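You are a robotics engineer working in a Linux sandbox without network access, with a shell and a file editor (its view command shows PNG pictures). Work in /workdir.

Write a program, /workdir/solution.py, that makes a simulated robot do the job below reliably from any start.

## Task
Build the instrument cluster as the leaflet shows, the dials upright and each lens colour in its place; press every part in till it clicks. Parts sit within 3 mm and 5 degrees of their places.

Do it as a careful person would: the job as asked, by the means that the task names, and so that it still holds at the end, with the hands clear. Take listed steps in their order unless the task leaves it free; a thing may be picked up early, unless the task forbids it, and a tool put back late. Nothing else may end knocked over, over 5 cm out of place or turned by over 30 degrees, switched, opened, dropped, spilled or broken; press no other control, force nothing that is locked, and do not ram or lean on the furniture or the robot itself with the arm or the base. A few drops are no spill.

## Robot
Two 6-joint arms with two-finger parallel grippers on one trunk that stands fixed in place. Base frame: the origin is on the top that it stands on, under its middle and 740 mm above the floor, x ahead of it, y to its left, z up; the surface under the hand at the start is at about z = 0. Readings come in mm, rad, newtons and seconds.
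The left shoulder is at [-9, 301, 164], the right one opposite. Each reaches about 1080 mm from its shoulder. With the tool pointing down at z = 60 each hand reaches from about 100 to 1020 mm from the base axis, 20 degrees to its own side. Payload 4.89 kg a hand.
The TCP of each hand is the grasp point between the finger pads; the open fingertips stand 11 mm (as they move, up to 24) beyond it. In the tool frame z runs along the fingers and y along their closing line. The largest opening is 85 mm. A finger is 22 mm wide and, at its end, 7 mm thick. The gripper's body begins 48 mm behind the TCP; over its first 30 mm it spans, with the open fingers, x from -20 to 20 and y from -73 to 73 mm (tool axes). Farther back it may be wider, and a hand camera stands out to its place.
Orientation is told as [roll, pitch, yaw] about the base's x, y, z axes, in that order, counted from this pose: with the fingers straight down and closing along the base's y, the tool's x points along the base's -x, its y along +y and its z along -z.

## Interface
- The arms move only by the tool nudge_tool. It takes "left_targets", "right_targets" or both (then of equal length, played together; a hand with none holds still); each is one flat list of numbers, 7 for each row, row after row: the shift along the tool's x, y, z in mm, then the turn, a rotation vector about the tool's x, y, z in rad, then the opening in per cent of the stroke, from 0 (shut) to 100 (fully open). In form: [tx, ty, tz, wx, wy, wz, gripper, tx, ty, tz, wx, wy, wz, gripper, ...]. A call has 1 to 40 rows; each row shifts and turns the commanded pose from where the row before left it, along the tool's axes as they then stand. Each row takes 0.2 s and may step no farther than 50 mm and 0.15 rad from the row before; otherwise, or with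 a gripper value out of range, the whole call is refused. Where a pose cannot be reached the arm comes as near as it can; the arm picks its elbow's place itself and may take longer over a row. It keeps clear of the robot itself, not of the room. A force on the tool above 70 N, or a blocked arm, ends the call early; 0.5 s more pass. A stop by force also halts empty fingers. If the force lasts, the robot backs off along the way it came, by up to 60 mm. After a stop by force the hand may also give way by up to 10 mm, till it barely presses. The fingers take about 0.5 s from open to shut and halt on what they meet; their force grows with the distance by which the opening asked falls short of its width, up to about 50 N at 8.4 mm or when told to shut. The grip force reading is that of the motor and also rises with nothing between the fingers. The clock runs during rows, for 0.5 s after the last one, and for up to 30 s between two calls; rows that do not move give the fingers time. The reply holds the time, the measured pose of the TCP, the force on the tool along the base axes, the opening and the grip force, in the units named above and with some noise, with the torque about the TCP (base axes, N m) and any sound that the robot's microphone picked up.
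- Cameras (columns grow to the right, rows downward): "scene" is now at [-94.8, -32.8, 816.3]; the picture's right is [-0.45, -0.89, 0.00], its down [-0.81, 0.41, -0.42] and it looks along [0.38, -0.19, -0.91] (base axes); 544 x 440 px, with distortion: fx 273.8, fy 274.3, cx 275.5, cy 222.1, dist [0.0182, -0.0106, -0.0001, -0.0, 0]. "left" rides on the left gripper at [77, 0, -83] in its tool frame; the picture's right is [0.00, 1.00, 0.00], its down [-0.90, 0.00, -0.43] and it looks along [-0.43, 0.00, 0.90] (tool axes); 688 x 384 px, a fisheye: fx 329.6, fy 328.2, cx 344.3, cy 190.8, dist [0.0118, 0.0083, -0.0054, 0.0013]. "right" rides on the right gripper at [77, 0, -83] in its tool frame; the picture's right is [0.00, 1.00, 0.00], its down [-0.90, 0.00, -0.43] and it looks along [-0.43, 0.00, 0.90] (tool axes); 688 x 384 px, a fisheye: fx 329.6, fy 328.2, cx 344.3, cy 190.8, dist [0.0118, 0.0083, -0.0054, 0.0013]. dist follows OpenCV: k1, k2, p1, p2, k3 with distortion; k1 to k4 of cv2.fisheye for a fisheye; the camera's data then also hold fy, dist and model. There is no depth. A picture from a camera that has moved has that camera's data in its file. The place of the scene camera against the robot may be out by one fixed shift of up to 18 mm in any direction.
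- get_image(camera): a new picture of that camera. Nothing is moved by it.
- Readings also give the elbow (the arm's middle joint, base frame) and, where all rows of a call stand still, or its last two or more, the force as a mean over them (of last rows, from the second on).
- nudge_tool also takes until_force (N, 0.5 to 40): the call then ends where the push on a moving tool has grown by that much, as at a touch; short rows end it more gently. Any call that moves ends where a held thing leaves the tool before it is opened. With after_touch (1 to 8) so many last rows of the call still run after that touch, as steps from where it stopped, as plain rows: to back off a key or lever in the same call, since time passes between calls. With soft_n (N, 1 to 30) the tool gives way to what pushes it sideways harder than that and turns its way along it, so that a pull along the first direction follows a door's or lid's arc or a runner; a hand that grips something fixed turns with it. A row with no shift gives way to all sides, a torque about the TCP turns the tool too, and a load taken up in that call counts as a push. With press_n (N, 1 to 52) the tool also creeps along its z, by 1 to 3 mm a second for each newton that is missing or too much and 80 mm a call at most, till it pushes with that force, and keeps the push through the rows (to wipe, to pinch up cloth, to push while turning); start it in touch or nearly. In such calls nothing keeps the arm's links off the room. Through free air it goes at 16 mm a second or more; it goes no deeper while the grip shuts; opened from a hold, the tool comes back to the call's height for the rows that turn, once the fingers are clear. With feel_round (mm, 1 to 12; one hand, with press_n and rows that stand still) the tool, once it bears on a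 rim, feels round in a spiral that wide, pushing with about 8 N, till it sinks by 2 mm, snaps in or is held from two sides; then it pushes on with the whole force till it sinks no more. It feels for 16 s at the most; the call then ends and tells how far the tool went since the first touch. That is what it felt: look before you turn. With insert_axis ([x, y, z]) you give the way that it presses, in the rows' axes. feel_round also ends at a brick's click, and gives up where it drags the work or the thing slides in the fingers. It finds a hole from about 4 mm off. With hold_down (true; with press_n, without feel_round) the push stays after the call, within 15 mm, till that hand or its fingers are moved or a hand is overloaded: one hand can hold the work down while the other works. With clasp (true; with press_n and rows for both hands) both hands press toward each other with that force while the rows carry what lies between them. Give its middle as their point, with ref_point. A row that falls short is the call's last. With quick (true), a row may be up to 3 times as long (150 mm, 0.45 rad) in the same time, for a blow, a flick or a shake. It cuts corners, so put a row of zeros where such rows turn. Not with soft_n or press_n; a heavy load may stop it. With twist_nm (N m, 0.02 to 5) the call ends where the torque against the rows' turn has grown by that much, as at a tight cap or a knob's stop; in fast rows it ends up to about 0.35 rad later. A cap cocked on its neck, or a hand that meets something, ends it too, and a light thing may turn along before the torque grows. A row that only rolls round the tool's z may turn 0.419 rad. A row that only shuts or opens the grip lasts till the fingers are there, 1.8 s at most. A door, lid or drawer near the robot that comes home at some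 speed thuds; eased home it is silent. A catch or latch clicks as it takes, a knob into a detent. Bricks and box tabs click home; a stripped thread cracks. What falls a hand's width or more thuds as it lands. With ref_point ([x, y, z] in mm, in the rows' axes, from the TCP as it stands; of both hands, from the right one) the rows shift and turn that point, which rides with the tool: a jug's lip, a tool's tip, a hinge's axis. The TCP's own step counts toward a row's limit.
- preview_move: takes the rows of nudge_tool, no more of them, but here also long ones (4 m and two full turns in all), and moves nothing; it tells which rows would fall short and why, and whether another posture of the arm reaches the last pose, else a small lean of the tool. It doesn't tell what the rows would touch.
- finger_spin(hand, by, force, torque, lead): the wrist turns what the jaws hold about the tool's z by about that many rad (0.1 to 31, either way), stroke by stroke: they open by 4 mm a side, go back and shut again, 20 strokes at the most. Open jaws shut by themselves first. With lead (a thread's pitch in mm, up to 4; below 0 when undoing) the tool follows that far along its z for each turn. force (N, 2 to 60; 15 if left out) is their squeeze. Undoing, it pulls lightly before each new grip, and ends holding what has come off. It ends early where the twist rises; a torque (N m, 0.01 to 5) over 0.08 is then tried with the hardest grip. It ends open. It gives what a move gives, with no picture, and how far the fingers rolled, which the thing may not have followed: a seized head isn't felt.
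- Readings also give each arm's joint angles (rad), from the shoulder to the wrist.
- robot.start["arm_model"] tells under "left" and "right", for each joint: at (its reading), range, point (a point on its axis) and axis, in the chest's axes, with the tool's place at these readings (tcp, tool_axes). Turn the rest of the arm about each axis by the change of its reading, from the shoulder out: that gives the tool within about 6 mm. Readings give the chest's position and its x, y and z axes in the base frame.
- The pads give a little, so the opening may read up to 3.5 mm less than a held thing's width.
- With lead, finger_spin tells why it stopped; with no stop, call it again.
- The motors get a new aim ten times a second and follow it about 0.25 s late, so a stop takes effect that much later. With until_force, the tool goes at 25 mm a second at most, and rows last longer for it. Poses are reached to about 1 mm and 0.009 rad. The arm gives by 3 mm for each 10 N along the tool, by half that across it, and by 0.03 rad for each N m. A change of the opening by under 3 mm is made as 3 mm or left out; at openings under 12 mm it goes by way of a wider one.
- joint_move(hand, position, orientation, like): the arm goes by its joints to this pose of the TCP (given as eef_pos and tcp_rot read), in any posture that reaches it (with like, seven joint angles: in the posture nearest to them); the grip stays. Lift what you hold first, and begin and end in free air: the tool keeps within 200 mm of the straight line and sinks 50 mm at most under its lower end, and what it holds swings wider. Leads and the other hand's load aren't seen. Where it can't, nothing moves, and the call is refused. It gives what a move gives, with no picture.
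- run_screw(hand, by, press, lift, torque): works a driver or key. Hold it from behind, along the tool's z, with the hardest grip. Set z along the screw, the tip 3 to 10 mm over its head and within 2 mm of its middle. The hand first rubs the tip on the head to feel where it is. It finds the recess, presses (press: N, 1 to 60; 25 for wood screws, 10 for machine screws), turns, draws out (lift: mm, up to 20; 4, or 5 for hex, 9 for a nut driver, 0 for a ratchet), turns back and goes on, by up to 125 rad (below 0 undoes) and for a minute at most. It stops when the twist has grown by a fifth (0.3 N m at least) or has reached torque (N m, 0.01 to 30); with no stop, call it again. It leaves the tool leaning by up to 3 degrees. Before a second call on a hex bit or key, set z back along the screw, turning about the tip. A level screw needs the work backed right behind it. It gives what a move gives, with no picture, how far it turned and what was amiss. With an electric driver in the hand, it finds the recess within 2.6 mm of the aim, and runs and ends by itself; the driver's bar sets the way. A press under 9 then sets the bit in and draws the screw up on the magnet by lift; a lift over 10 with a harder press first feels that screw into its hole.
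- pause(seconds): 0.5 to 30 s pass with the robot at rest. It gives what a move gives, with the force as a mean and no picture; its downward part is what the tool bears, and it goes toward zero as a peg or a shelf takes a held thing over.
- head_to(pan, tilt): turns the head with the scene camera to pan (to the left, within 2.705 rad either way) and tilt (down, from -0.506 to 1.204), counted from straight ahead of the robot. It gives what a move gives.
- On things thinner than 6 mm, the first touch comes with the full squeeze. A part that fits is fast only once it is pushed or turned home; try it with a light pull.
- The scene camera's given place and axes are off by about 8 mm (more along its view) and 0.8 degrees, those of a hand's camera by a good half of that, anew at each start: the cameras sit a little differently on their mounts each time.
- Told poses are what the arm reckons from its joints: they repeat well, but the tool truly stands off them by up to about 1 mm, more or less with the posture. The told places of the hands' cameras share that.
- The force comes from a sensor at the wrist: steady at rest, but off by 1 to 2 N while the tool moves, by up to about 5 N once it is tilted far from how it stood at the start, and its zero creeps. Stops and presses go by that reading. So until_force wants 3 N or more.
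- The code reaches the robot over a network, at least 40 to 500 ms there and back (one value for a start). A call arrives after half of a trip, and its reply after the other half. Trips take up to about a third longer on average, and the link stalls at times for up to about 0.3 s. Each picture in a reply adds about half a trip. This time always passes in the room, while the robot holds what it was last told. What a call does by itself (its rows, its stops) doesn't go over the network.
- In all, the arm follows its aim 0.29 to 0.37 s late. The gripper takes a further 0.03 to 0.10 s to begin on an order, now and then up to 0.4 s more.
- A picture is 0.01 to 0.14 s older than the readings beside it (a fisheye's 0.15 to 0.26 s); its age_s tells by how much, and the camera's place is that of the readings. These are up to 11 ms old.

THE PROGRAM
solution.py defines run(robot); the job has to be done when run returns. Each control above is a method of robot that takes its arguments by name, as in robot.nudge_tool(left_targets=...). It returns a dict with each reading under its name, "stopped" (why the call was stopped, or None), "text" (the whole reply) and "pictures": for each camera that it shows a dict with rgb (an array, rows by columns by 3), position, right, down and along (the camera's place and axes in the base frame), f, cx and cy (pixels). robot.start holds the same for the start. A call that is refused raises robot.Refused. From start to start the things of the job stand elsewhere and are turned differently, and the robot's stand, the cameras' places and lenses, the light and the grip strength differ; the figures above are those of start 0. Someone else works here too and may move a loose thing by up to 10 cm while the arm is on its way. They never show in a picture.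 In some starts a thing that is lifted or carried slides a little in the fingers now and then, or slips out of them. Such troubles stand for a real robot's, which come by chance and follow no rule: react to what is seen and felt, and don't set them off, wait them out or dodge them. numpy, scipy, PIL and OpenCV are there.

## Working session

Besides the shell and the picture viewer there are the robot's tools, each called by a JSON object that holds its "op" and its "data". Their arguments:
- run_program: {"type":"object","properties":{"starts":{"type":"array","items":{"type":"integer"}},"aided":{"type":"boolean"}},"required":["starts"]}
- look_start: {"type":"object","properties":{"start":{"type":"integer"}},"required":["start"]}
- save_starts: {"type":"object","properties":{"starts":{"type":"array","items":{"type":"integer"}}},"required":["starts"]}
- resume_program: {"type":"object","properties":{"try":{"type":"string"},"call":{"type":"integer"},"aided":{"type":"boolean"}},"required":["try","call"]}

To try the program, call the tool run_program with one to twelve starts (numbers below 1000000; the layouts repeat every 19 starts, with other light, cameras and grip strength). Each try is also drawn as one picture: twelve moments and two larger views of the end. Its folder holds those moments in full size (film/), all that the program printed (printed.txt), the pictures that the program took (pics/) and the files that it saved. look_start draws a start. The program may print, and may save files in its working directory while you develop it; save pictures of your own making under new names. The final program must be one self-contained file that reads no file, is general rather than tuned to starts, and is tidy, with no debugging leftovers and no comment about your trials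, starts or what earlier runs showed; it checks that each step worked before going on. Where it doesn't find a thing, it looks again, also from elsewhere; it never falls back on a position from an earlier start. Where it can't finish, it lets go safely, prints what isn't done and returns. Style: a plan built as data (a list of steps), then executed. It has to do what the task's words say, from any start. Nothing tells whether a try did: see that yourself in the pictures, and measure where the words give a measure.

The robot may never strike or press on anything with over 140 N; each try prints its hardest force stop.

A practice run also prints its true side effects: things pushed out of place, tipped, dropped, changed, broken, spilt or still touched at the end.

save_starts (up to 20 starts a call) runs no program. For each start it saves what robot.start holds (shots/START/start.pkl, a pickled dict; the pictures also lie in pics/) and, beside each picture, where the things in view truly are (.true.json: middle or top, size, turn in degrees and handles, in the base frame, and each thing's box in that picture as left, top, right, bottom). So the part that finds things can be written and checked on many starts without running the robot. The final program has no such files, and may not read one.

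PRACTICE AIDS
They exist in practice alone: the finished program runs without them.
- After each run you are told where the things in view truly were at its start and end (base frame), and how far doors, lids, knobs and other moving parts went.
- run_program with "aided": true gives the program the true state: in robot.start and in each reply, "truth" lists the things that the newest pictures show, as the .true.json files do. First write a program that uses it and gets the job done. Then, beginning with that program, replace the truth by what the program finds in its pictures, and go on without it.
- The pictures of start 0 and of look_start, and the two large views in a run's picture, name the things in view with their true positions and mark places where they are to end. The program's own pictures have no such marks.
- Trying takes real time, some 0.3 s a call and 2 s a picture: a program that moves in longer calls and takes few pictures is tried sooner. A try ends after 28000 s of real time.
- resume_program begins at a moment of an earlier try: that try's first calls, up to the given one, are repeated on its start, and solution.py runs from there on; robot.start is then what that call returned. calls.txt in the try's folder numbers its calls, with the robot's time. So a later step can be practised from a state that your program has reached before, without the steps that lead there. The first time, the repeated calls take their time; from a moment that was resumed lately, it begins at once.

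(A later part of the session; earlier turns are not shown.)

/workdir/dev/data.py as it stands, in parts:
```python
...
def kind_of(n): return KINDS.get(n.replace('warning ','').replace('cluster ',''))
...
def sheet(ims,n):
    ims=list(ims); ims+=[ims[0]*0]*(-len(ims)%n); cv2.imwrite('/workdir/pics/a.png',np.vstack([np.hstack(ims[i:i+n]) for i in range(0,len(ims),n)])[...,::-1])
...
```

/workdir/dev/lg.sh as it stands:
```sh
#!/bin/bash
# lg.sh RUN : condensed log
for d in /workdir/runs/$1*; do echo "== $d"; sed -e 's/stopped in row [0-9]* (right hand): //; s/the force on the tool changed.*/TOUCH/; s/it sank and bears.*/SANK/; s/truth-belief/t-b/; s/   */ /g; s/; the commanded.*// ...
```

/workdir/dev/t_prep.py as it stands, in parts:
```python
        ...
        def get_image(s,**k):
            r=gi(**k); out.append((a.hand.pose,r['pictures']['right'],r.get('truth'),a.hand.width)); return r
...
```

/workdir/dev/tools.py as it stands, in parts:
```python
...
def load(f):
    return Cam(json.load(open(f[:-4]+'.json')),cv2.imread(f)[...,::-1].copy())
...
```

```bash
cd /workdir && dev/lg.sh 030_start77; cat runs/030_start77/printed.txt; ls runs/030_start77; tail -30 runs/030_start77/calls.txt | cut -c1-200
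```

```text
== /workdir/runs/030_start77
 1 9 {} [ 207.5 -917.9 273.1] F [-0. -0. -0.] w 85.3 [] stopped in row 27 (left hand): the arm was blocked (upper arm on something outside)
 1 9 SURVEY
 59 70 preview: right hand would fall short: row 9, 10, 11, 12 (row 9: the arm would meet the robot's body; short by 1.0 mm and 0.122 rad; no clea
 60 70 preview: right hand would fall short: row 17, 18, 19, 20 (row 17: the arm would meet the robot's body; short by 19.0 mm and 0.0 rad; no cle
 72 88 STEP bulb socket 5
 76 118 take at [ 177 -226 1] az80 lean0.15 w24 fit0 edge0 room5.0 free30 score 0.96
 80 125 gripped 23.9
 83 132 {'until_force': 5} [183.6 -79.7 27.8] F [-0. -1. 0.] w 23.9 [] TOUCH
 83 132 lowered at [180 -80 1] az0 lean0.15 w24 fit0 edge0 room5.0 free30 miss [0.2 0.2 0. ]
 83 132 release miss [ 0.3 0.2 -0. ] F [-0. -1. 0.]
 89 142 take at [180 -79 1] az-269 lean1.05 w12 fit1 edge0 room5.0 free30 score 1.00
 93 148 gripped 12.0
 103 166 {'until_force': 5} [ 265.9 -454.8 58. ] F [ 0. -0. 0.] w 12.0 [] TOUCH
 103 166 lowered at [ 254 -474 33] az-119 lean1.05 w12 fit1 edge0 room3.9 free30 miss [ 0.4 -0.2 5.6]
 104 177 {'press_n': 42, 'feel_round': 4} [ 265.6 -452.3 50.6] F [ 1. -1. 0.] w 12.0 ['heard: snap'] SANK
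 105 178 release miss [ 0.4 -0. 0.5] F [ 0. -0. 1.]
 107 181 STEP bulb socket 4
 111 190 take at [ 372 -549 1] az87 lean1.05 w12 fit1 edge0 room5.0 free30 score 1.00
 115 197 gripped 12.0
 119 210 {'until_force': 5} [ 275.1 -437.5 54.7] F [-0. -1. 1.] w 12.0 [] TOUCH
 119 210 lowered at [ 251 -437 33] az-180 lean1.05 w12 fit1 edge0 room5.0 free30 miss [ 0.6 -0.3 1.3]
 120 218 {'press_n': 42, 'feel_round': 4} [ 276.3 -437.3 51.2] F [-0. -2. -0.] w 12.0 ['heard: snap'] SANK
 121 219 release miss [-0. 0.3 0.1] F [-1. -2. -1.]
 123 221 STEP bulb socket 3
 127 231 take at [ 223 -373 1] az45 lean0.45 w10 fit0 edge1 room1.8 free30 score 0.83
 131 238 gripped 8.8
 134 248 {'until_force': 5} [ 399.3 -313.8 28.5] F [-0. -0. -0.] w 8.8 [] TOUCH
 134 248 lowered at [ 400 -320 1] az-90 lean0.45 w10 fit0 edge0 room5.0 free30 miss [-0.9 -0.5 -0.3]
 134 248 release miss [-0.9 -0.6 -0.3] F [-0. -0. -0.]
 140 256 take at [ 399 -322 1] az-88 lean1.05 w12 fit1 edge0 room5.0 free30 score 0.97
 144 263 gripped 12.0
 148 272 {'until_force': 5} [ 274.6 -401. 59.3] F [-0. -1. -0.] w 12.0 [] TOUCH
 148 272 lowered at [ 251 -407 33] az-164 lean1.05 w12 fit1 edge0 room5.0 free30 miss [ 0.5 -0.5 6.3]
 149 278 {'press_n': 42, 'feel_round': 4} [ 276.4 -399.6 51.2] F [ 1. -2. -0.] w 12.0 ['heard: snap'] SANK
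 150 279 release miss [0.4 0.3 0.9] F [-0. -2. -1.]
 152 282 STEP bulb socket 2
 156 290 take at [ 130 -327 1] az20 lean0.80 w24 fit0 edge0 room4.1 free13 score 0.94
 161 299 gripped 23.9
 170 312 {'until_force': 5} [159.8 -67.7 26.5] F [0. 0. 2.] w 23.9 [] TOUCH
 170 312 lowered at [160 -80 1] az89 lean0.80 w24 fit0 edge0 room5.0 free29 miss [-0.2 0.2 -0.2]
 170 312 release miss [-0.4 0.3 -0.2] F [0. 0. 2.]
 176 321 take at [160 -79 1] az-1 lean1.05 w12 fit1 edge0 room4.6 free30 score 0.89
 180 327 gripped 12.0
 184 339 {'until_force': 5} [ 274.1 -368.2 54.9] F [-1. -1. 0.] w 12.0 [] TOUCH
 184 339 lowered at [ 251 -375 33] az-164 lean1.05 w12 fit1 edge0 room3.8 free30 miss [0.5 0.5 1. ]
 185 347 {'press_n': 42, 'feel_round': 4} [ 276. -367.8 50.2] F [-1. -1. -0.] w 12.0 ['heard: snap'] SANK
 186 348 release miss [-0.5 0.1 0. ] F [-1. -1. -1.]
 188 351 STEP bulb socket 1
 193 363 take at [ 137 -164 1] az25 lean0.00 w24 fit0 edge0 room5.0 free30 score 0.97
 197 370 gripped 23.9
 200 378 {'until_force': 5} [140.3 -78.8 26.9] F [-0. -0. 0.] w 23.9 [] TOUCH
 200 378 lowered at [140 -80 1] az89 lean0.00 w24 fit0 edge0 room5.0 free30 miss [0.2 0.9 0. ]
 200 378 release miss [0.2 1.1 0. ] F [-0. -0. 0.]
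 206 387 take at [140 -78 1] az-1 lean1.05 w12 fit1 edge0 room5.0 free30 score 0.88
 210 394 gripped 12.0
 218 410 {'until_force': 5} [ 269.5 -329.2 54.3] F [ 0. -1. 1.] w 12.0 [] TOUCH
 218 410 lowered at [ 253 -345 33] az-135 lean1.05 w12 fit1 edge0 room2.1 free30 miss [0.7 0.2 0.6]
 219 416 {'press_n': 42, 'feel_round': 4} [ 270.4 -327.6 51.4] F [ 0. -1. 2.] w 12.0 ['heard: snap'] SANK
 220 417 release miss [ 0.4 0.7 -0.4] F [-0. -2. 1.]
 222 420 STEP speedometer the left well
 226 428 take at [ 219 -160 1] az24 lean0.00 w55 fit1 edge0 room5.0 free30 score 0.92
 230 435 gripped 55.6
 237 446 {'until_force': 5} [ 304.3 -370. 52.2] F [ 0. -0. 0.] w 55.6 [] TOUCH
 237 446 lowered at [ 304 -370 16] az50 lean0.00 w55 fit1 edge0 room5.0 free30 miss [ 0.2 -0. 2.4]
 238 454 {'press_n': 48, 'feel_round': 4} [ 304.2 -369.8 46. ] F [ 0. -0. -1.] w 55.6 ['heard: snap'] SANK
 239 455 release miss [ 0. -0.2 -3.8] F [ 2. -1. -5.]
 241 457 STEP fuel gauge the right well
 245 462 take at [ 342 -259 1] az0 lean0.00 w45 fit1 edge0 room5.0 free30 score 0.97
 249 471 gripped 46.0
 258 488 {'until_force': 5} [ 304.1 -447.6 55.2] F [ 0. 0. -0.] w 46.0 [] TOUCH
 258 488 lowered at [ 304 -447 16] az-142 lean0.00 w45 fit1 edge0 room5.0 free30 miss [ 0.1 -0.3 3.3]
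 259 494 {'press_n': 48, 'feel_round': 4} [ 304.5 -447. 51.8] F [-1. -1. 2.] w 46.0 ['heard: snap'] SANK
 260 495 release miss [ 0.3 0.2 -0.1] F [-0. -1. 1.]
 262 498 STEP cover the housing
 266 504 take at [ 107 -566 1] az-98 lean0.30 w22 fit0 edge0 room5.0 free30 score 0.88
 271 515 gripped 22.9
 280 532 {'until_force': 5} [173.2 -63.3 42.5] F [ 0. -0. -0.] w 22.5 [] TOUCH
 280 532 lowered at [ 220 -120 1] az56 lean0.30 w22 fit0 edge0 room5.0 free30 miss [0.3 0.4 1. ]
 280 532 release miss [0.6 0.8 0.8] F [ 0. -0. -0.]
 286 538 take at [ 224 -117 1] az62 lean0.00 w35 fit1 edge0 room5.0 free30 score 0.75
 290 548 gripped 35.3
 294 557 {'until_force': 5} [ 303.6 -411.3 67.1] F [ 1. -0. 0.] w 35.3 [] TOUCH
 294 557 lowered at [ 288 -405 22] az0 lean0.00 w35 fit1 edge0 room1.0 free30 miss [-0.4 0.1 2.3]
 295 571 {'press_n': 48, 'feel_round': 4} [ 305.1 -410.6 65.9] F [-1. -2. 2.] w 35.3 [] SANK
 296 574 {'press_n': 52} [ 305.2 -410.7 65.6] F [-16. 4. 53.] w 35.3 [] 
 297 576 release miss [0.2 0.7 0.9] F [ 3. -3. 3.]
 304 586 {'until_force': 5} [ 304.4 -411.2 73.4] F [ 0. -0. 2.] w 0.0 [] TOUCH
 304 586 lowered at [ 288 -405 22] DRAG[0. 0. 0.] az-29 lean0.00 w0 fit0 edge0 room5.0 free30 miss [0.2 0.3 2.1]
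 305 589 {'press_n': 52} [ 304.5 -410.9 72.1] F [-14. 5. 52.] w 0.0 ['heard: snap'] 
 308 593 {'until_force': 5} [ 302.1 -411.1 72.3] F [-0. -0. 1.] w 0.0 [] TOUCH
 309 594 PRESS_HOME cover True
 309 594 STEP large bezel the left window
 313 600 take at [ 338 -163 1] az15 lean0.00 w58 fit1 edge0 room5.0 free30 score 0.98
 317 608 gripped 58.0
 326 620 {'until_force': 5} [ 305.2 -370.6 71.3] F [ 0. -0. 1.] w 58.0 [] TOUCH
 326 620 lowered at [ 304 -370 44] az-15 lean0.00 w58 fit1 edge0 room5.0 free30 miss [ 0.6 -0.3 0.9]
 327 627 {'press_n': 45, 'feel_round': 4} [ 305.4 -370.1 68.2] F [ 0. -0. 2.] w 58.0 ['heard: snap'] SANK
 328 628 release miss [ 0.5 0.2 -2.2] F [-0. -0. 1.]
 330 630 STEP small bezel the right window
 334 634 take at [ 387 -409 1] az-15 lean0.00 w48 fit1 edge0 room5.0 free30 score 0.98
 338 642 gripped 47.7
 347 653 {'until_force': 5} [ 304.1 -447.2 72.8] F [ 0. -0. 1.] w 47.7 [] TOUCH
 347 653 lowered at [ 304 -447 44] az-14 lean0.00 w48 fit1 edge0 room4.8 free30 miss [-0.1 0. 0.9]
 348 660 {'press_n': 45, 'feel_round': 4} [ 304.5 -447.2 69.9] F [ 1. -0. 1.] w 47.7 ['heard: snap'] SANK
 349 660 release miss [ 0.1 0. -2. ] F [1. 0. 0.]
 351 663 STEP green lens hole 2
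 355 668 take at [ 344 -589 1] az-59 lean0.00 w22 fit1 edge0 room5.0 free30 score 0.80
 359 675 gripped 22.1
 368 690 {'until_force': 5} [ 258. -373.2 78.6] F [-1. -0. -0.] w 22.1 [] TOUCH
 368 690 lowered at [ 257 -373 43] az-164 lean0.00 w22 fit1 edge0 room3.0 free30 miss [ 0.6 -0.1 4.7]
 369 696 {'press_n': 35, 'feel_round': 4} [ 257.9 -372.8 74.8] F [-0. -0. 1.] w 22.1 ['heard: snap'] SANK
 370 697 release miss [ 0. -0.1 0.9] F [-0. -1. 1.]
 372 699 STEP red lens hole 4
 376 707 take at [ 397 -659 1] az-59 lean0.00 w22 fit1 edge0 room5.0 free30 score 0.85
 381 715 gripped 21.6
 382 715 preview: right hand would fall short: row 23, 24 (row 23: the arm would meet the robot's body; short by 5.0 mm and 0.052 rad; another postu
 383 715 preview: right hand would fall short: row 23, 24, 25, 26 (row 23: the arm would meet the robot's body; short by 11.0 mm and 0.105 rad; anot
   (36 previews)
 417 715 SAY The red lens for hole 4: the hand cannot get there.
 417 715 RECOVER
 423 730 {'until_force': 5} [ 380.5 -601.5 32. ] F [ 0. -1. 1.] w 21.6 [] TOUCH
 423 730 lowered at [ 380 -600 1] az-60 lean0.00 w22 fit1 edge0 room5.0 free30 miss [ 0.1 -0.8 0. ]
 423 730 release miss [ 0.1 -0.8 0. ] F [ 0. -1. 1.]
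 429 736 take at [ 380 -601 1] az-44 lean0.00 w22 fit1 edge0 room5.0 free30 score 0.88
 433 744 gripped 22.1
 434 744 preview: right hand would fall short: row 23, 24 (row 23: the arm would meet the robot's body; short by 4.0 mm and 0.052 rad; another postu
 435 744 preview: right hand would fall short: row 23, 24, 25, 26 (row 23: the arm would meet the robot's body; short by 10.0 mm and 0.105 rad; anot
   (36 previews)
 469 744 SAY The red lens for hole 4: the hand cannot get there.
 469 744 RECOVER
 475 759 {'until_force': 5} [ 399.7 -480.2 30.7] F [ 0. -0. 1.] w 22.1 [] TOUCH
 475 759 lowered at [ 400 -480 1] az-44 lean0.00 w22 fit1 edge0 room5.0 free30 miss [ 0.1 -0.6 -0.1]
 475 759 release miss [ 0.1 -0.6 -0.1] F [ 0. -0. 1.]
 481 765 take at [ 400 -480 1] az-29 lean0.00 w22 fit1 edge0 room5.0 free30 score 0.93
 485 772 gripped 21.6
 486 772 preview: right hand would fall short: row 22, 23, 24 (row 22: the arm would meet the robot's body; short by 4.0 mm and 0.087 rad; another p
 487 772 preview: right hand would fall short: row 22, 23, 24, 25 (row 22: the arm would meet the robot's body; short by 9.0 mm and 0.157 rad; anoth
   (9 previews)
 503 788 {'until_force': 5} [ 257.6 -437.2 76. ] F [ 0. -1. 1.] w 21.6 [] TOUCH
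 503 788 lowered at [ 257 -437 43] az74 lean0.00 w22 fit1 edge0 room2.5 free25 miss [0.4 0.3 2. ]
 504 801 {'press_n': 35, 'feel_round': 4} [ 257. -437.9 75.4] F [ 0. -0. 10.] w 21.6 [] 
 505 802 {'press_n': 52} [ 257. -437.9 75.4] F [ 0. -1. 10.] w 21.6 [] 
 506 803 release miss [ 0.2 -0.1 1.6] F [-0. -0. 3.]
 510 807 preview: right hand would fall short: row 1, 2, 3, 4, 5, 6, 7, 8, 9, 10, 11, 12, 13, 14, 15, 16, 17, 18, 19, 20, 21, 22, 23, 24, 25, 26, 27
 511 807 preview: right hand would fall short: row 1, 2, 3, 4, 5, 6, 7, 8, 9, 10, 11, 12, 13, 14, 15, 16, 17, 18, 19, 20, 21, 22, 23, 24, 25, 26, 27
   (36 previews)
 545 807 SAY The red lens for hole 4: the hand cannot get there.
 545 807 RECOVER
 546 814 SURVEY
 583 849 SURVEY
 620 899 SURVEY
 657 948 SAY The red lens for hole 4: it is not to be seen.
 657 948 RECOVER
 658 966 SAY Stopped: the red lens would not go into hole 4.
 659 967 SAY Not done: the red lens is not in hole 4.
 659 967 SAY Not done: the orange lens is not in hole 1.
 659 967 SAY Not done: the blue lens is not in hole 3.
 659 967 SAY Not done: the orange lens is not in hole 5.
 659 967 SAY calls 659 clock 966.8 cpu 100
The red lens for hole 4: the hand cannot get there.
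The red lens for hole 4: the hand cannot get there.
The red lens for hole 4: the hand cannot get there.
The red lens for hole 4: it is not to be seen.
Stopped: the red lens would not go into hole 4.
Not done: the red lens is not in hole 4.
Not done: the orange lens is not in hole 1.
Not done: the blue lens is not in hole 3.
Not done: the orange lens is not in hole 5.
calls 659 clock 966.8 cpu 100
calls.txt
film
film.png
log.txt
pics
printed.txt
rec.pkl
settle.pkl
solution.py
states.pkl
630 923.6 s preview_move
631 926.1 s nudge_tool
632 927.0 s nudge_tool
633 927.2 s get_image
634 927.5 s preview_move
635 929.8 s nudge_tool
636 930.7 s nudge_tool
637 930.9 s get_image
638 931.2 s preview_move
639 932.7 s nudge_tool
640 933.6 s nudge_tool
641 933.8 s get_image
642 934.1 s preview_move
643 936.2 s nudge_tool
644 937.1 s nudge_tool
645 937.3 s get_image
646 937.6 s preview_move
647 939.3 s nudge_tool
648 940.3 s nudge_tool
649 940.4 s get_image
650 940.7 s preview_move
651 943.7 s nudge_tool
652 944.6 s nudge_tool
653 944.8 s get_image
654 945.0 s preview_move
655 947.4 s nudge_tool
656 948.3 s nudge_tool
657 948.5 s get_image
658 965.9 s nudge_tool
659 966.8 s nudge_tool
```

```bash
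cd /workdir && grep -l "left hand" runs/0[23]*/log.txt; head -3 runs/030_start77/log.txt; ls runs/030_start77/film; ls shots | tr '\n' ' '; python3 - <<'P'
import json,glob,pickle,numpy as np
for s in sorted(int(x.split('/')[-1]) for x in glob.glob('shots/*')):
    st=pickle.load(open(f'shots/{s}/start.pkl','rb'))
    print(s, np.round(st['left_eef_pos']), np.round(st['left_tcp_rot'],2), np.round(st['left_joint angles'],2), np.round(st['right_eef_pos']), np.round(st['right_tcp_rot'],2), np.round(st['chest position']))
P
```

```text
runs/030_start77/log.txt
   1     9     {} [ 207.5 -917.9  273.1] F [-0. -0. -0.] w 85.3 [] stopped in row 27 (left hand): the arm was blocked (upper arm on something outside); the commanded pose is now the measured one
   1     9   SURVEY
  59    70     preview: right hand would fall short: row 9, 10, 11, 12 (row 9: the arm would meet the robot's body; short by 1.0 mm and 0.122 rad; no clea
00_0s.png
01_39s.png
02_65s.png
03_124s.png
04_177s.png
05_230s.png
06_327s.png
07_407s.png
08_571s.png
09_783s.png
10_870s.png
11_967s.png
0 1 10 11 12 13 14 15 16 17 18 2 3 4 5 6 7 8 9 0 [474.  26. 292.] [0. 0. 0.] [0.52 0.16 0.   1.54 1.7  1.57 0.52] [ 387. -459.  244.] [0. 0. 0.] [ -0.  -0. 164.]
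1 [474. -31. 261.] [0. 0. 0.] [0.61 0.27 0.   1.48 1.75 1.57 0.61] [ 207. -926.  270.] [0. 0. 0.] [  0.  -0. 164.]
2 [474.  10. 267.] [0. 0. 0.] [0.55 0.19 0.   1.56 1.75 1.57 0.55] [ 489. -452.  330.] [0. 0. 0.] [ -0.   0. 164.]
3 [474. -21. 276.] [0. 0. 0.] [0.59 0.24 0.   1.48 1.72 1.57 0.59] [ 375. -576.  344.] [-0. -0.  0.] [ -0.   0. 164.]
4 [475.  -1. 250.] [0. 0. 0.] [0.56 0.22 0.   1.57 1.79 1.57 0.56] [ 446. -663.  354.] [0. 0. 0.] [ -0.   0. 164.]
5 [474. -14. 250.] [0. 0. 0.] [0.58 0.24 0.   1.54 1.79 1.57 0.58] [ 312. -784.  334.] [0. 0. 0.] [  0.  -0. 164.]
6 [386. -31. 350.] [0. 0. 0.] [0.7  0.12 0.   1.44 1.56 1.57 0.7 ] [ 175. -816.  298.] [0. 0. 0.] [ -0.  -0. 164.]
7 [559. -43. 308.] [0. 0. 0.] [0.55 0.43 0.   1.15 1.57 1.57 0.55] [ 304. -777.  339.] [-0.  0.  0.] [ -0.  -0. 164.]
8 [386. -51. 318.] [-0. -0.  0.] [0.73 0.15 0.   1.48 1.64 1.57 0.73] [ 321. -761.  354.] [0. 0. 0.] [  0.  -0. 164.]
9 [386. -44. 326.] [-0.  0.  0.] [0.72 0.14 0.   1.48 1.61 1.57 0.72] [ 654. -282.  272.] [ 0. -0.  0.] [ -0.  -0. 164.]
10 [561. -30. 311.] [0. 0. 0.] [0.53 0.41 0.   1.17 1.57 1.57 0.53] [ 296. -771.  244.] [0. 0. 0.] [ -0.  -0. 164.]
11 [558.  58. 307.] [0. 0. 0.] [0.41 0.26 0.   1.37 1.64 1.57 0.41] [ 549. -489.  312.] [0. 0. 0.] [ -0.  -0. 164.]
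12 [471. -64. 253.] [-0.  0.  0.] [0.65 0.32 0.   1.43 1.75 1.57 0.66] [ 472. -624.  246.] [-0. -0.  0.] [ -0.  -0. 164.]
13 [469. -73. 272.] [0. 0. 0.] [0.67 0.33 0.   1.37 1.7  1.57 0.67] [ 474. -620.  247.] [-0. -0. -0.] [ -0.   0. 164.]
14 [560. -36. 303.] [0. 0. 0.] [0.54 0.42 0.   1.18 1.59 1.57 0.54] [ 445. -558.  264.] [ 0. -0.  0.] [ -0.   0. 164.]
15 [474. -20. 246.] [0. 0. 0.] [0.59 0.26 0.   1.54 1.79 1.57 0.59] [ 481. -600.  316.] [0. 0. 0.] [ -0.   0. 164.]
16 [553. -98. 258.] [0. 0. 0.] [0.62 0.52 0.   1.13 1.66 1.57 0.62] [ 296. -768.  348.] [0. 0. 0.] [ -0.  -0. 164.]
17 [465. -92. 323.] [0. 0. 0.] [0.7  0.36 0.   1.21 1.56 1.57 0.7 ] [ 503. -604.  301.] [0. 0. 0.] [ -0.  -0. 164.]
18 [474. -18. 274.] [-0.  0.  0.] [0.59 0.24 0.   1.49 1.73 1.57 0.59] [ 515. -600.  259.] [0. 0. 0.] [ -0.  -0. 164.]
```

```bash
cd /workdir && grep -l "fr bolt" -r shots | head; python3 - <<'P'
import json,glob
names={}
for f in glob.glob('/workdir/shots/1/**/*.true.json',recursive=True):
    t=json.load(open(f)); t=t['things'] if isinstance(t,dict) else t
    for x in t: names[(x['name'],tuple(x['centre']))]=x
for k,x in sorted(names.items()): print(k,x.get('size'),x.get('yaw'))
P
```

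```text
('blue lens', (268.0, -647.0, 8.0)) [22.0, 22.0, 16.0] 17.0
('cluster cover', (107.0, -567.0, 20.0)) [168.0, 106.0, 40.0] 175.0
('clutch spring', (183.0, -891.0, 12.0)) [17.0, 17.0, 24.0] -90.0
('fuel gauge', (340.0, -258.0, 13.0)) [45.0, 49.0, 26.0] 54.0
('green lens', (345.0, -588.0, 8.0)) [22.0, 22.0, 16.0] -179.0
('large bezel', (338.0, -163.0, 7.0)) [58.0, 58.0, 14.0] 163.0
('orange lens', (124.0, -281.0, 8.0)) [22.0, 22.0, 16.0] -69.0
('orange lens', (421.0, -545.0, 8.0)) [22.0, 22.0, 16.0] -163.0
('red lens', (397.0, -659.0, 8.0)) [22.0, 22.0, 16.0] 10.0
('small bezel', (387.0, -409.0, 7.0)) [48.0, 48.0, 14.0] -114.0
('speedometer', (221.0, -161.0, 13.0)) [55.0, 59.0, 26.0] -116.0
('warning bulb', (131.0, -326.0, 6.0)) [12.0, 12.0, 24.0] -70.0
('warning bulb', (137.0, -163.0, 6.0)) [12.0, 12.0, 24.0] -65.0
('warning bulb', (178.0, -226.0, 6.0)) [12.0, 12.0, 24.0] 170.0
('warning bulb', (222.0, -374.0, 6.0)) [12.0, 12.0, 24.0] 46.0
('warning bulb', (372.0, -549.0, 6.0)) [12.0, 12.0, 24.0] 87.0
```

View /workdir/runs/030_start77/film/01_39s.png

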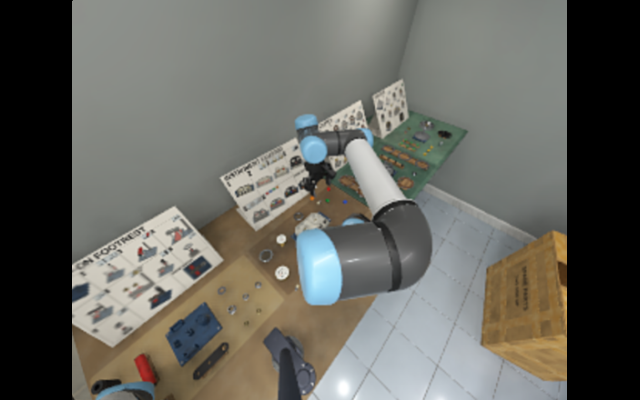

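```bash
cd /workdir && head -5 runs/030_start77/calls.txt; python3 - <<'P'
import json,glob,pickle,numpy as np
R=pickle.load(open('/workdir/runs/030_start77/rec.pkl','rb'))
names={}
for r in R:
    t=r['truth']; t=(t['things'] if isinstance(t,dict) else t) or []
    for x in t: names.setdefault(x['name'],set()).add(tuple(x['centre']))
for k,v in names.items(): print(k,sorted(v)[:6])
for s in range(19):
  for f in glob.glob(f'/workdir/shots/{s}/**/*.true.json',recursive=True):
    t=json.load(open(f)); t=t['things'] if isinstance(t,dict) else t
    for x in t:
        if 'fr' in x['name'] or 'bolt' in x['name']: print(s,x['name'],x['centre'],x['size'])
P
```

```text
1 8.8 s nudge_tool
2 9.7 s nudge_tool
3 9.8 s preview_move
4 13.8 s nudge_tool
5 14.7 s nudge_tool
warning bulb [(131.0, -326.0, 6.0), (137.0, -163.0, 6.0), (140.0, -79.0, 6.0), (160.0, -80.0, 6.0), (178.0, -226.0, 6.0), (181.0, -80.0, 6.0)]
speedometer [(221.0, -161.0, 13.0), (306.0, -370.0, 29.0)]
fuel gauge [(306.0, -447.0, 29.0), (340.0, -258.0, 13.0)]
cluster cover [(107.0, -567.0, 20.0), (224.0, -117.0, 21.0), (289.0, -405.0, 42.0)]
large bezel [(304.0, -370.0, 50.0), (338.0, -163.0, 7.0)]
small bezel [(304.0, -447.0, 50.0), (387.0, -409.0, 7.0)]
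orange lens [(124.0, -281.0, 8.0), (421.0, -545.0, 8.0)]
green lens [(257.0, -373.0, 51.0), (345.0, -588.0, 8.0)]
blue lens [(268.0, -647.0, 8.0)]
red lens [(257.0, -437.0, 53.0), (380.0, -601.0, 8.0), (397.0, -659.0, 8.0), (400.0, -480.0, 8.0)]
leaflet [(557.0, 185.0, 133.0), (565.0, -422.0, 133.0)]
footrest washer [(348.0, 45.0, 12.0)]
undersize nut [(263.0, -5.0, 7.0)]
clamp nut [(183.0, -10.0, 6.0), (183.0, 45.0, 6.0)]
footrest nut [(263.0, -65.0, 7.0), (263.0, -64.0, 7.0), (264.0, -64.0, 7.0)]
friction plate [(225.0, -785.0, 12.0), (358.0, -785.0, 12.0)]
0 friction plate [358.0, -585.0, 12.0] [103.0, 103.0, 3.0]
0 friction plate [358.0, -585.0, 12.0] [103.0, 103.0, 3.0]
0 friction plate [358.0, -585.0, 12.0] [103.0, 103.0, 3.0]
13 friction plate [408.0, -635.0, 12.0] [103.0, 103.0, 3.0]
13 friction plate [408.0, -635.0, 12.0] [103.0, 103.0, 3.0]
13 friction plate [408.0, -635.0, 12.0] [103.0, 103.0, 3.0]
14 friction plate [358.0, -585.0, 12.0] [103.0, 103.0, 3.0]
14 friction plate [358.0, -585.0, 12.0] [103.0, 103.0, 3.0]
14 friction plate [358.0, -585.0, 12.0] [103.0, 103.0, 3.0]
18 friction plate [408.0, -635.0, 12.0] [103.0, 103.0, 3.0]
18 friction plate [408.0, -635.0, 12.0] [103.0, 103.0, 3.0]
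18 friction plate [408.0, -635.0, 12.0] [103.0, 103.0, 3.0]
```

```bash
cd /workdir && cat > solution.py <<'P'
import pickle
def run(robot):
    out=[]
    for pan,tilt in ((0.9,1.15),(0.2,0.9),(-1.2,1.0)):
        robot.head_to(pan=pan,tilt=tilt); r=robot.get_image(camera='scene'); out.append((r['pictures']['scene'],r.get('truth')))
    pickle.dump(out,open('head.pkl','wb'))
P
```

```text
(no output)
```

{"op": "run_program", "data": {"starts": [19,20,21,22,23,24,25], "aided": true}}

```text
start 19: the program ran to its end; ended at 6 s after 6 calls; force stops 0; side effects: none; picture: runs/031_start19/film.png
truly, at the start (base frame, mm): warning bulb middle [368.0, 99.0, 6.0], turned -45.0 degrees; warning bulb middle [354.0, -319.0, 6.0], turned 156.0 degrees; warning bulb middle [412.0, -371.0, 6.0], turned 52.0 degrees; warning bulb middle [448.0, -488.0, 6.0], turned -88.0 degrees; warning bulb middle [399.0, -438.0, 6.0], turned 173.0 degrees; speedometer middle [99.0, -220.0, 13.0], turned 104.0 degrees; fuel gauge middle [254.0, -45.0, 13.0], turned -24.0 degrees; cluster cover middle [224.0, -412.0, 20.0], turned -90.0 degrees; large bezel middle [138.0, -1.0, 7.0], turned -162.0 degrees; small bezel middle [372.0, -30.0, 7.0], turned -131.0 degrees; orange lens middle [189.0, -70.0, 8.0], turned 28.0 degrees; green lens middle [381.0, -257.0, 8.0], turned -155.0 degrees; blue lens middle [369.0, -201.0, 8.0], turned 49.0 degrees; red lens middle [350.0, -465.0, 8.0], turned 76.0 degrees; orange lens middle [59.0, -290.0, 8.0], turned -147.0 degrees; leaflet middle [572.0, -141.0, 133.0], turned -87.0 degrees
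truly, at the end (base frame, mm): warning bulb middle [368.0, 99.0, 6.0], turned -45.0 degrees; warning bulb middle [354.0, -319.0, 6.0], turned 156.0 degrees; warning bulb middle [412.0, -371.0, 6.0], turned 52.0 degrees; warning bulb middle [448.0, -488.0, 6.0], turned -88.0 degrees; warning bulb middle [399.0, -438.0, 6.0], turned 173.0 degrees; speedometer middle [99.0, -220.0, 13.0], turned 104.0 degrees; fuel gauge middle [254.0, -45.0, 13.0], turned -24.0 degrees; cluster cover middle [224.0, -412.0, 20.0], turned -90.0 degrees; large bezel middle [138.0, -1.0, 7.0], turned -162.0 degrees; small bezel middle [372.0, -30.0, 7.0], turned -131.0 degrees; orange lens middle [189.0, -70.0, 8.0], turned 28.0 degrees; green lens middle [381.0, -257.0, 8.0], turned -155.0 degrees; blue lens middle [369.0, -201.0, 8.0], turned 49.0 degrees; red lens middle [350.0, -465.0, 8.0], turned 76.0 degrees; orange lens middle [59.0, -290.0, 8.0], turned -147.0 degrees; leaflet middle [572.0, -141.0, 133.0], turned -87.0 degrees

start 20: the program ran to its end; ended at 6 s after 6 calls; force stops 0; side effects: none; picture: runs/031_start20/film.png
truly, at the start (base frame, mm): warning bulb middle [372.0, -549.0, 6.0], turned 87.0 degrees; warning bulb middle [137.0, -163.0, 6.0], turned -65.0 degrees; warning bulb middle [178.0, -226.0, 6.0], turned 170.0 degrees; warning bulb middle [222.0, -374.0, 6.0], turned 46.0 degrees; warning bulb middle [131.0, -326.0, 6.0], turned -70.0 degrees; speedometer middle [221.0, -161.0, 13.0], turned -116.0 degrees; fuel gauge middle [340.0, -258.0, 13.0], turned 54.0 degrees; cluster cover middle [107.0, -567.0, 20.0], turned 175.0 degrees; large bezel middle [338.0, -163.0, 7.0], turned 163.0 degrees; small bezel middle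 [387.0, -409.0, 7.0], turned -114.0 degrees; orange lens middle [124.0, -281.0, 8.0], turned -69.0 degrees; green lens middle [345.0, -588.0, 8.0], turned -179.0 degrees; blue lens middle [268.0, -647.0, 8.0], turned 17.0 degrees; red lens middle [397.0, -659.0, 8.0], turned 10.0 degrees; orange lens middle [421.0, -545.0, 8.0], turned -163.0 degrees; footrest washer middle [348.0, 45.0, 12.0], turned -90.0 degrees
truly, at the end (base frame, mm): warning bulb middle [372.0, -549.0, 6.0], turned 87.0 degrees; warning bulb middle [137.0, -163.0, 6.0], turned -65.0 degrees; warning bulb middle [178.0, -226.0, 6.0], turned 170.0 degrees; warning bulb middle [222.0, -374.0, 6.0], turned 46.0 degrees; warning bulb middle [131.0, -326.0, 6.0], turned -70.0 degrees; speedometer middle [221.0, -161.0, 13.0], turned -116.0 degrees; fuel gauge middle [340.0, -258.0, 13.0], turned 54.0 degrees; cluster cover middle [107.0, -567.0, 20.0], turned 175.0 degrees; large bezel middle [338.0, -163.0, 7.0], turned 163.0 degrees; small bezel middle [387.0, -409.0, 7.0], turned -114.0 degrees; orange lens middle [124.0, -281.0, 8.0], turned -69.0 degrees; green lens middle [345.0, -588.0, 8.0], turned -179.0 degrees; blue lens middle [268.0, -647.0, 8.0], turned 17.0 degrees; red lens middle [397.0, -659.0, 8.0], turned 10.0 degrees; orange lens middle [421.0, -545.0, 8.0], turned -163.0 degrees; footrest washer middle [348.0, 45.0, 12.0], turned -90.0 degrees

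start 21: the program ran to its end; ended at 7 s after 6 calls; force stops 0; side effects: none; picture: runs/031_start21/film.png
truly, at the start (base frame, mm): warning bulb middle [472.0, -354.0, 6.0], turned 105.0 degrees; warning bulb middle [422.0, -107.0, 6.0], turned 116.0 degrees; warning bulb middle [420.0, -185.0, 6.0], turned -116.0 degrees; warning bulb middle [398.0, -23.0, 6.0], turned 162.0 degrees; warning bulb middle [279.0, -321.0, 6.0], turned 104.0 degrees; speedometer middle [197.0, -91.0, 13.0], turned -88.0 degrees; fuel gauge middle [492.0, 24.0, 13.0], turned -100.0 degrees; cluster cover middle [252.0, -460.0, 20.0], turned 123.0 degrees; large bezel middle [250.0, 8.0, 7.0], turned -43.0 degrees; small bezel middle [324.0, -96.0, 7.0], turned -130.0 degrees; orange lens middle [423.0, -241.0, 8.0], turned -146.0 degrees; green lens middle [477.0, -296.0, 8.0], turned 73.0 degrees; blue lens middle [157.0, -214.0, 8.0], turned 38.0 degrees; red lens middle [508.0, -504.0, 8.0], turned 154.0 degrees; orange lens middle [435.0, -403.0, 8.0], turned -113.0 degrees; friction plate middle [408.0, -635.0, 12.0], turned -90.0 degrees
truly, at the end (base frame, mm): warning bulb middle [472.0, -354.0, 6.0], turned 105.0 degrees; warning bulb middle [422.0, -107.0, 6.0], turned 116.0 degrees; warning bulb middle [420.0, -185.0, 6.0], turned -116.0 degrees; warning bulb middle [398.0, -23.0, 6.0], turned 162.0 degrees; warning bulb middle [279.0, -321.0, 6.0], turned 104.0 degrees; speedometer middle [197.0, -91.0, 13.0], turned -88.0 degrees; fuel gauge middle [492.0, 24.0, 13.0], turned -100.0 degrees; cluster cover middle [252.0, -460.0, 20.0], turned 123.0 degrees; large bezel middle [250.0, 8.0, 7.0], turned -43.0 degrees; small bezel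 middle [324.0, -96.0, 7.0], turned -130.0 degrees; orange lens middle [423.0, -241.0, 8.0], turned -146.0 degrees; green lens middle [477.0, -296.0, 8.0], turned 73.0 degrees; blue lens middle [157.0, -214.0, 8.0], turned 38.0 degrees; red lens middle [508.0, -504.0, 8.0], turned 154.0 degrees; orange lens middle [435.0, -403.0, 8.0], turned -113.0 degrees; friction plate middle [408.0, -635.0, 12.0], turned -90.0 degrees

start 22: the program ran to its end; ended at 6 s after 6 calls; force stops 0; side effects: none; picture: runs/031_start22/film.png
truly, at the start (base frame, mm): warning bulb middle [271.0, -221.0, 6.0], turned -144.0 degrees; warning bulb middle [181.0, -126.0, 6.0], turned 10.0 degrees; warning bulb middle [313.0, -121.0, 6.0], turned 28.0 degrees; warning bulb middle [272.0, -266.0, 6.0], turned -171.0 degrees; warning bulb middle [431.0, -140.0, 6.0], turned -6.0 degrees; speedometer middle [230.0, 47.0, 13.0], turned -71.0 degrees; fuel gauge middle [413.0, -64.0, 13.0], turned -79.0 degrees; cluster cover middle [226.0, -470.0, 20.0], turned -154.0 degrees; large bezel middle [326.0, -24.0, 7.0], turned -86.0 degrees; small bezel middle [135.0, -208.0, 7.0], turned 133.0 degrees; orange lens middle [430.0, -207.0, 8.0], turned 115.0 degrees; green lens middle [384.0, -414.0, 8.0], turned -32.0 degrees; blue lens middle [123.0, -290.0, 8.0], turned -139.0 degrees; red lens middle [450.0, -256.0, 8.0], turned 45.0 degrees; orange lens middle [470.0, -380.0, 8.0], turned 124.0 degrees; friction plate middle [408.0, -635.0, 12.0], turned -90.0 degrees
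truly, at the end (base frame, mm): warning bulb middle [271.0, -221.0, 6.0], turned -144.0 degrees; warning bulb middle [181.0, -126.0, 6.0], turned 10.0 degrees; warning bulb middle [313.0, -121.0, 6.0], turned 28.0 degrees; warning bulb middle [272.0, -266.0, 6.0], turned -171.0 degrees; warning bulb middle [431.0, -140.0, 6.0], turned -6.0 degrees; speedometer middle [230.0, 47.0, 13.0], turned -71.0 degrees; fuel gauge middle [413.0, -64.0, 13.0], turned -79.0 degrees; cluster cover middle [226.0, -470.0, 20.0], turned -154.0 degrees; large bezel middle [326.0, -24.0, 7.0], turned -86.0 degrees; small bezel middle [135.0, -208.0, 7.0], turned 133.0 degrees; orange lens middle [430.0, -207.0, 8.0], turned 115.0 degrees; green lens middle [384.0, -414.0, 8.0], turned -32.0 degrees; blue lens middle [123.0, -290.0, 8.0], turned -139.0 degrees; red lens middle [450.0, -256.0, 8.0], turned 45.0 degrees; orange lens middle [470.0, -380.0, 8.0], turned 124.0 degrees; friction plate middle [408.0, -635.0, 12.0], turned -90.0 degrees

start 23: the program ran to its end; ended at 9 s after 6 calls; force stops 0; side effects: none; picture: runs/031_start23/film.png
truly, at the start (base frame, mm): warning bulb middle [473.0, -341.0, 6.0], turned -93.0 degrees; warning bulb middle [439.0, -194.0, 6.0], turned 142.0 degrees; warning bulb middle [105.0, -231.0, 6.0], turned -17.0 degrees; warning bulb middle [155.0, -270.0, 6.0], turned -141.0 degrees; warning bulb middle [187.0, -107.0, 6.0], turned 96.0 degrees; speedometer middle [226.0, 12.0, 13.0], turned -152.0 degrees; fuel gauge middle [316.0, 4.0, 13.0], turned 137.0 degrees; cluster cover middle [296.0, -454.0, 20.0], turned -98.0 degrees; large bezel middle [440.0, -70.0, 7.0], turned 114.0 degrees; small bezel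 middle [98.0, -169.0, 7.0], turned -138.0 degrees; orange lens middle [319.0, -70.0, 8.0], turned -90.0 degrees; green lens middle [167.0, -513.0, 8.0], turned -13.0 degrees; blue lens middle [256.0, -332.0, 8.0], turned 113.0 degrees; red lens middle [455.0, -271.0, 8.0], turned -29.0 degrees; orange lens middle [447.0, -436.0, 8.0], turned -110.0 degrees; clutch spring middle [285.0, -741.0, 12.0], turned -90.0 degrees
truly, at the end (base frame, mm): warning bulb middle [473.0, -341.0, 6.0], turned -93.0 degrees; warning bulb middle [439.0, -194.0, 6.0], turned 142.0 degrees; warning bulb middle [105.0, -231.0, 6.0], turned -17.0 degrees; warning bulb middle [155.0, -270.0, 6.0], turned -141.0 degrees; warning bulb middle [187.0, -107.0, 6.0], turned 96.0 degrees; speedometer middle [226.0, 12.0, 13.0], turned -152.0 degrees; fuel gauge middle [316.0, 4.0, 13.0], turned 137.0 degrees; cluster cover middle [296.0, -454.0, 20.0], turned -98.0 degrees; large bezel middle [440.0, -70.0, 7.0], turned 114.0 degrees; small bezel middle [98.0, -169.0, 7.0], turned -138.0 degrees; orange lens middle [319.0, -70.0, 8.0], turned -90.0 degrees; green lens middle [167.0, -513.0, 8.0], turned -13.0 degrees; blue lens middle [256.0, -332.0, 8.0], turned 113.0 degrees; red lens middle [455.0, -271.0, 8.0], turned -29.0 degrees; orange lens middle [447.0, -436.0, 8.0], turned -110.0 degrees; clutch spring middle [285.0, -741.0, 12.0], turned -90.0 degrees

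start 24: the program ran to its end; ended at 6 s after 6 calls; force stops 0; side effects: none; picture: runs/031_start24/film.png
truly, at the start (base frame, mm): warning bulb middle [414.0, -70.0, 6.0], turned 108.0 degrees; warning bulb middle [200.0, -293.0, 6.0], turned 103.0 degrees; warning bulb middle [244.0, -69.0, 6.0], turned -20.0 degrees; warning bulb middle [427.0, -136.0, 6.0], turned 33.0 degrees; warning bulb middle [195.0, -477.0, 6.0], turned -141.0 degrees; speedometer middle [221.0, -164.0, 13.0], turned -164.0 degrees; fuel gauge middle [257.0, -268.0, 13.0], turned 158.0 degrees; cluster cover middle [282.0, -522.0, 20.0], turned -92.0 degrees; large bezel middle [345.0, -162.0, 7.0], turned 82.0 degrees; small bezel middle [426.0, -242.0, 7.0], turned 54.0 degrees; orange lens middle [284.0, -170.0, 8.0], turned -77.0 degrees; green lens middle [379.0, -434.0, 8.0], turned -113.0 degrees; blue lens middle [155.0, -308.0, 8.0], turned 48.0 degrees; red lens middle [497.0, -506.0, 8.0], turned 18.0 degrees; orange lens middle [434.0, -432.0, 8.0], turned -36.0 degrees; clutch spring middle [285.0, -791.0, 12.0], turned -90.0 degrees
truly, at the end (base frame, mm): warning bulb middle [414.0, -70.0, 6.0], turned 108.0 degrees; warning bulb middle [200.0, -293.0, 6.0], turned 103.0 degrees; warning bulb middle [244.0, -69.0, 6.0], turned -20.0 degrees; warning bulb middle [427.0, -136.0, 6.0], turned 33.0 degrees; warning bulb middle [195.0, -477.0, 6.0], turned -141.0 degrees; speedometer middle [221.0, -164.0, 13.0], turned -164.0 degrees; fuel gauge middle [257.0, -268.0, 13.0], turned 158.0 degrees; cluster cover middle [282.0, -522.0, 20.0], turned -92.0 degrees; large bezel middle [345.0, -162.0, 7.0], turned 82.0 degrees; small bezel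 middle [426.0, -242.0, 7.0], turned 54.0 degrees; orange lens middle [284.0, -170.0, 8.0], turned -77.0 degrees; green lens middle [379.0, -434.0, 8.0], turned -113.0 degrees; blue lens middle [155.0, -308.0, 8.0], turned 48.0 degrees; red lens middle [497.0, -506.0, 8.0], turned 18.0 degrees; orange lens middle [434.0, -432.0, 8.0], turned -36.0 degrees; clutch spring middle [285.0, -791.0, 12.0], turned -90.0 degrees

start 25: the program ran to its end; ended at 6 s after 6 calls; force stops 0; side effects: none; picture: runs/031_start25/film.png
truly, at the start (base frame, mm): warning bulb middle [319.0, -131.0, 6.0], turned -156.0 degrees; warning bulb middle [416.0, -217.0, 6.0], turned 112.0 degrees; warning bulb middle [190.0, -336.0, 6.0], turned -8.0 degrees; warning bulb middle [256.0, -336.0, 6.0], turned -100.0 degrees; warning bulb middle [340.0, -565.0, 6.0], turned -85.0 degrees; speedometer middle [128.0, -113.0, 13.0], turned 83.0 degrees; fuel gauge middle [468.0, -259.0, 13.0], turned -172.0 degrees; cluster cover middle [218.0, -553.0, 20.0], turned -45.0 degrees; large bezel middle [449.0, -355.0, 7.0], turned 160.0 degrees; small bezel middle [320.0, -189.0, 7.0], turned 13.0 degrees; orange lens middle [455.0, -525.0, 8.0], turned 30.0 degrees; green lens middle [396.0, -529.0, 8.0], turned 12.0 degrees; blue lens middle [463.0, -572.0, 8.0], turned -109.0 degrees; red lens middle [138.0, -309.0, 8.0], turned 129.0 degrees; orange lens middle [421.0, -613.0, 8.0], turned -105.0 degrees; clutch spring middle [337.0, -841.0, 12.0], turned -90.0 degrees
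truly, at the end (base frame, mm): warning bulb middle [319.0, -131.0, 6.0], turned -156.0 degrees; warning bulb middle [416.0, -217.0, 6.0], turned 112.0 degrees; warning bulb middle [190.0, -336.0, 6.0], turned -8.0 degrees; warning bulb middle [256.0, -336.0, 6.0], turned -100.0 degrees; warning bulb middle [340.0, -565.0, 6.0], turned -85.0 degrees; speedometer middle [128.0, -113.0, 13.0], turned 83.0 degrees; fuel gauge middle [468.0, -259.0, 13.0], turned -172.0 degrees; cluster cover middle [218.0, -553.0, 20.0], turned -45.0 degrees; large bezel middle [449.0, -355.0, 7.0], turned 160.0 degrees; small bezel middle [320.0, -189.0, 7.0], turned 13.0 degrees; orange lens middle [455.0, -525.0, 8.0], turned 30.0 degrees; green lens middle [396.0, -529.0, 8.0], turned 12.0 degrees; blue lens middle [463.0, -572.0, 8.0], turned -109.0 degrees; red lens middle [138.0, -309.0, 8.0], turned 129.0 degrees; orange lens middle [421.0, -613.0, 8.0], turned -105.0 degrees; clutch spring middle [337.0, -841.0, 12.0], turned -90.0 degrees
```

```bash
cd /workdir/dev && cat > v.py <<'P'
from data import *
ims=[]
for s in range(19,26):
    o=pickle.load(open(f'/workdir/runs/031_start{s}/head.pkl','rb')); names={}
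    for p,t in o:
        t=(t['things'] if isinstance(t,dict) else t) or []
        for x in t:
            if not kind_of(x['name']) and x['foot_top_z'][1]>28: names[(x['name'],tuple(x['centre']))]=x
    print(s,[(k[0],tuple(map(int,k[1][:2])),x['foot_top_z']) for k,x in sorted(names.items())])
    if s in (19,20,24,25): ims.append(np.asarray(o[0][0]['rgb']))
sheet(ims,2)
P
python3 v.py
```

```text
19 [('leaflet', (572, -141), [0.0, 265.0])]
20 []
21 []
22 []
23 []
24 []
25 []
```

View /workdir/pics/a.png

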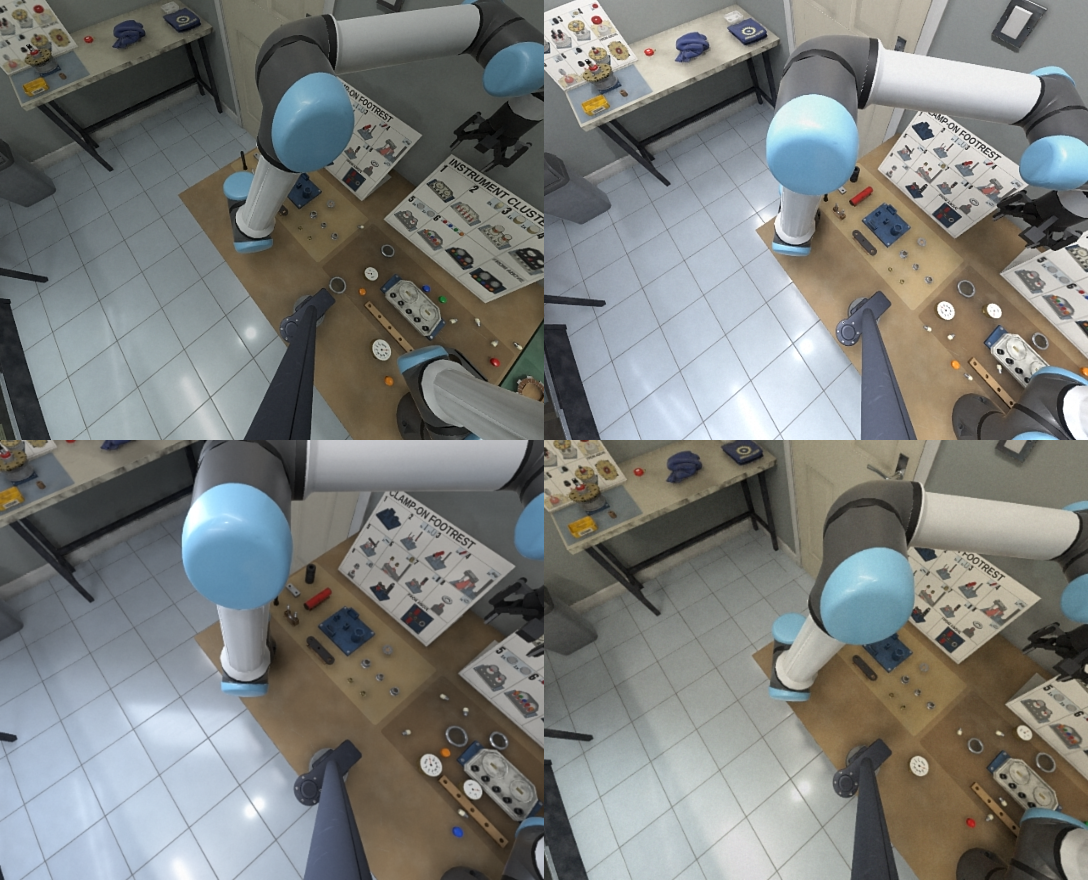

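```bash
cd /workdir && cat dev/t_map.py; cat dev/q11.py; grep -m3 "preview" runs/030_start77/log.txt | cut -c1-50; python3 - <<'P'
import pickle
st=pickle.load(open('/workdir/shots/0/start.pkl','rb')); print(st['arm_model']['right']['range'])
for f in ('map_c','map_d'):
    d=pickle.load(open(f'/workdir/dev/{f}.pkl','rb')); print(type(d),len(d)); print(d[0] if isinstance(d,(list,tuple)) and len(d)>5 else [ (type(x),getattr(x,'shape',None)) for x in d])
P
```

```text
import pickle
def run(robot):
    L=Linkage(robot.start); A=Hand(robot,'right'); B=Hand(robot,'left')
    B.move(shifted(B.pose,[0,0,max(0,330-B.pose[2,3])]),pose([400,330,330],attitude(0)))
    A.move(*L.swing(A.aim,pose([380,-280,200],attitude(0))),rest=2)
    rng=np.random.default_rng(1); out=[]
    for n in range(700):
        post=n%4==3
        if n%50==0: A.move(A.aim,opening=rng.choice([25,45,70,85]),rest=4)
        lean=rng.choice([0,0,0.15,0.3,0.45,0.6,0.8,0.96,-0.15,-0.3,-0.45,-0.6]); yaw=rng.uniform(-np.pi,np.pi); z=rng.choice([20,30,50,75,110,160,230])
        if post:
            d=heading(rng.uniform(-1.4,1.2)); P=[pose(d*r+z*UP,attitude(yaw,lean)) for r in np.arange(280,20,-10.)]
        else:
            d=heading(rng.uniform(-0.6,1.0)); P=[pose(L.shoulder*[1,1,0]+d*r+z*UP,attitude(yaw,lean)) for r in np.arange(380,80,-10.)]
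        way=L.swing(A.aim,shifted(P[0],[0,0,40])); keep=np.unique(np.linspace(0,len(way)-1,9).round().astype(int)); way=[way[k] for k in keep]
        try: t=robot.preview_move(**A.rows(way+P))['text']
        except robot.Refused as e: t='REFUSED '+str(e)
        out.append((post,lean,yaw,z,A.opening,way,P,t))
        if n<4: print(t)
    pickle.dump((L.shoulder,out),open('map.pkl','wb'))
from data import *
ims=[]
for s in (43,46,45,39,38,40):
    V,tr,b=prep(s); t=[true_part(t) for t in tr if 'cover' in t['name']][0]
    best=None
    for v in V[:9]:
        c=candidates(v,COVER,t.place,12,b.floor)
        if c:
            sh=refine(c[0],[v])
            if not best or sh*c[0].score>best[0]: best=(sh*c[0].score,sh,c[0],v)
    _,sh,p,v=best; u,w=np.mgrid[-70:70:1.,-105:105:1.]; ch,cl=v.sample(v.project(carry(p.frame,np.dstack([u,w,u*0+25]))))
    print(s,round(p.score,2),round(sh,2),[round(float(np.where(cl,shade(n,ch),0.5)[r(u,w)].mean()),2) for n,r in COVER.patches]); ims.append(overlay(v,p,500,3,'rgb',1.1))
cv2.imwrite('/workdir/pics/a.png',np.vstack([np.hstack(ims[:3]),np.hstack(ims[3:])])[...,::-1])
  59    70     preview: right hand would fall shor
  60    70     preview: right hand would fall shor
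 382   715     preview: right hand would fall shor
[[-2.96706, 2.96706], [-1.65806, 1.95477], [0.0, 0.0], [0.03491, 2.86234], [-1.15192, 4.76475], [-2.96706, 2.96706], [-3.05433, 3.05433]]
<class 'tuple'> 5
[(<class 'list'>, None), (<class 'numpy.ndarray'>, (1577, 28)), (<class 'numpy.ndarray'>, (517, 28)), (<class 'list'>, None), (<class 'list'>, None)]
<class 'tuple'> 2
[(<class 'numpy.ndarray'>, (3,)), (<class 'list'>, None)]
```

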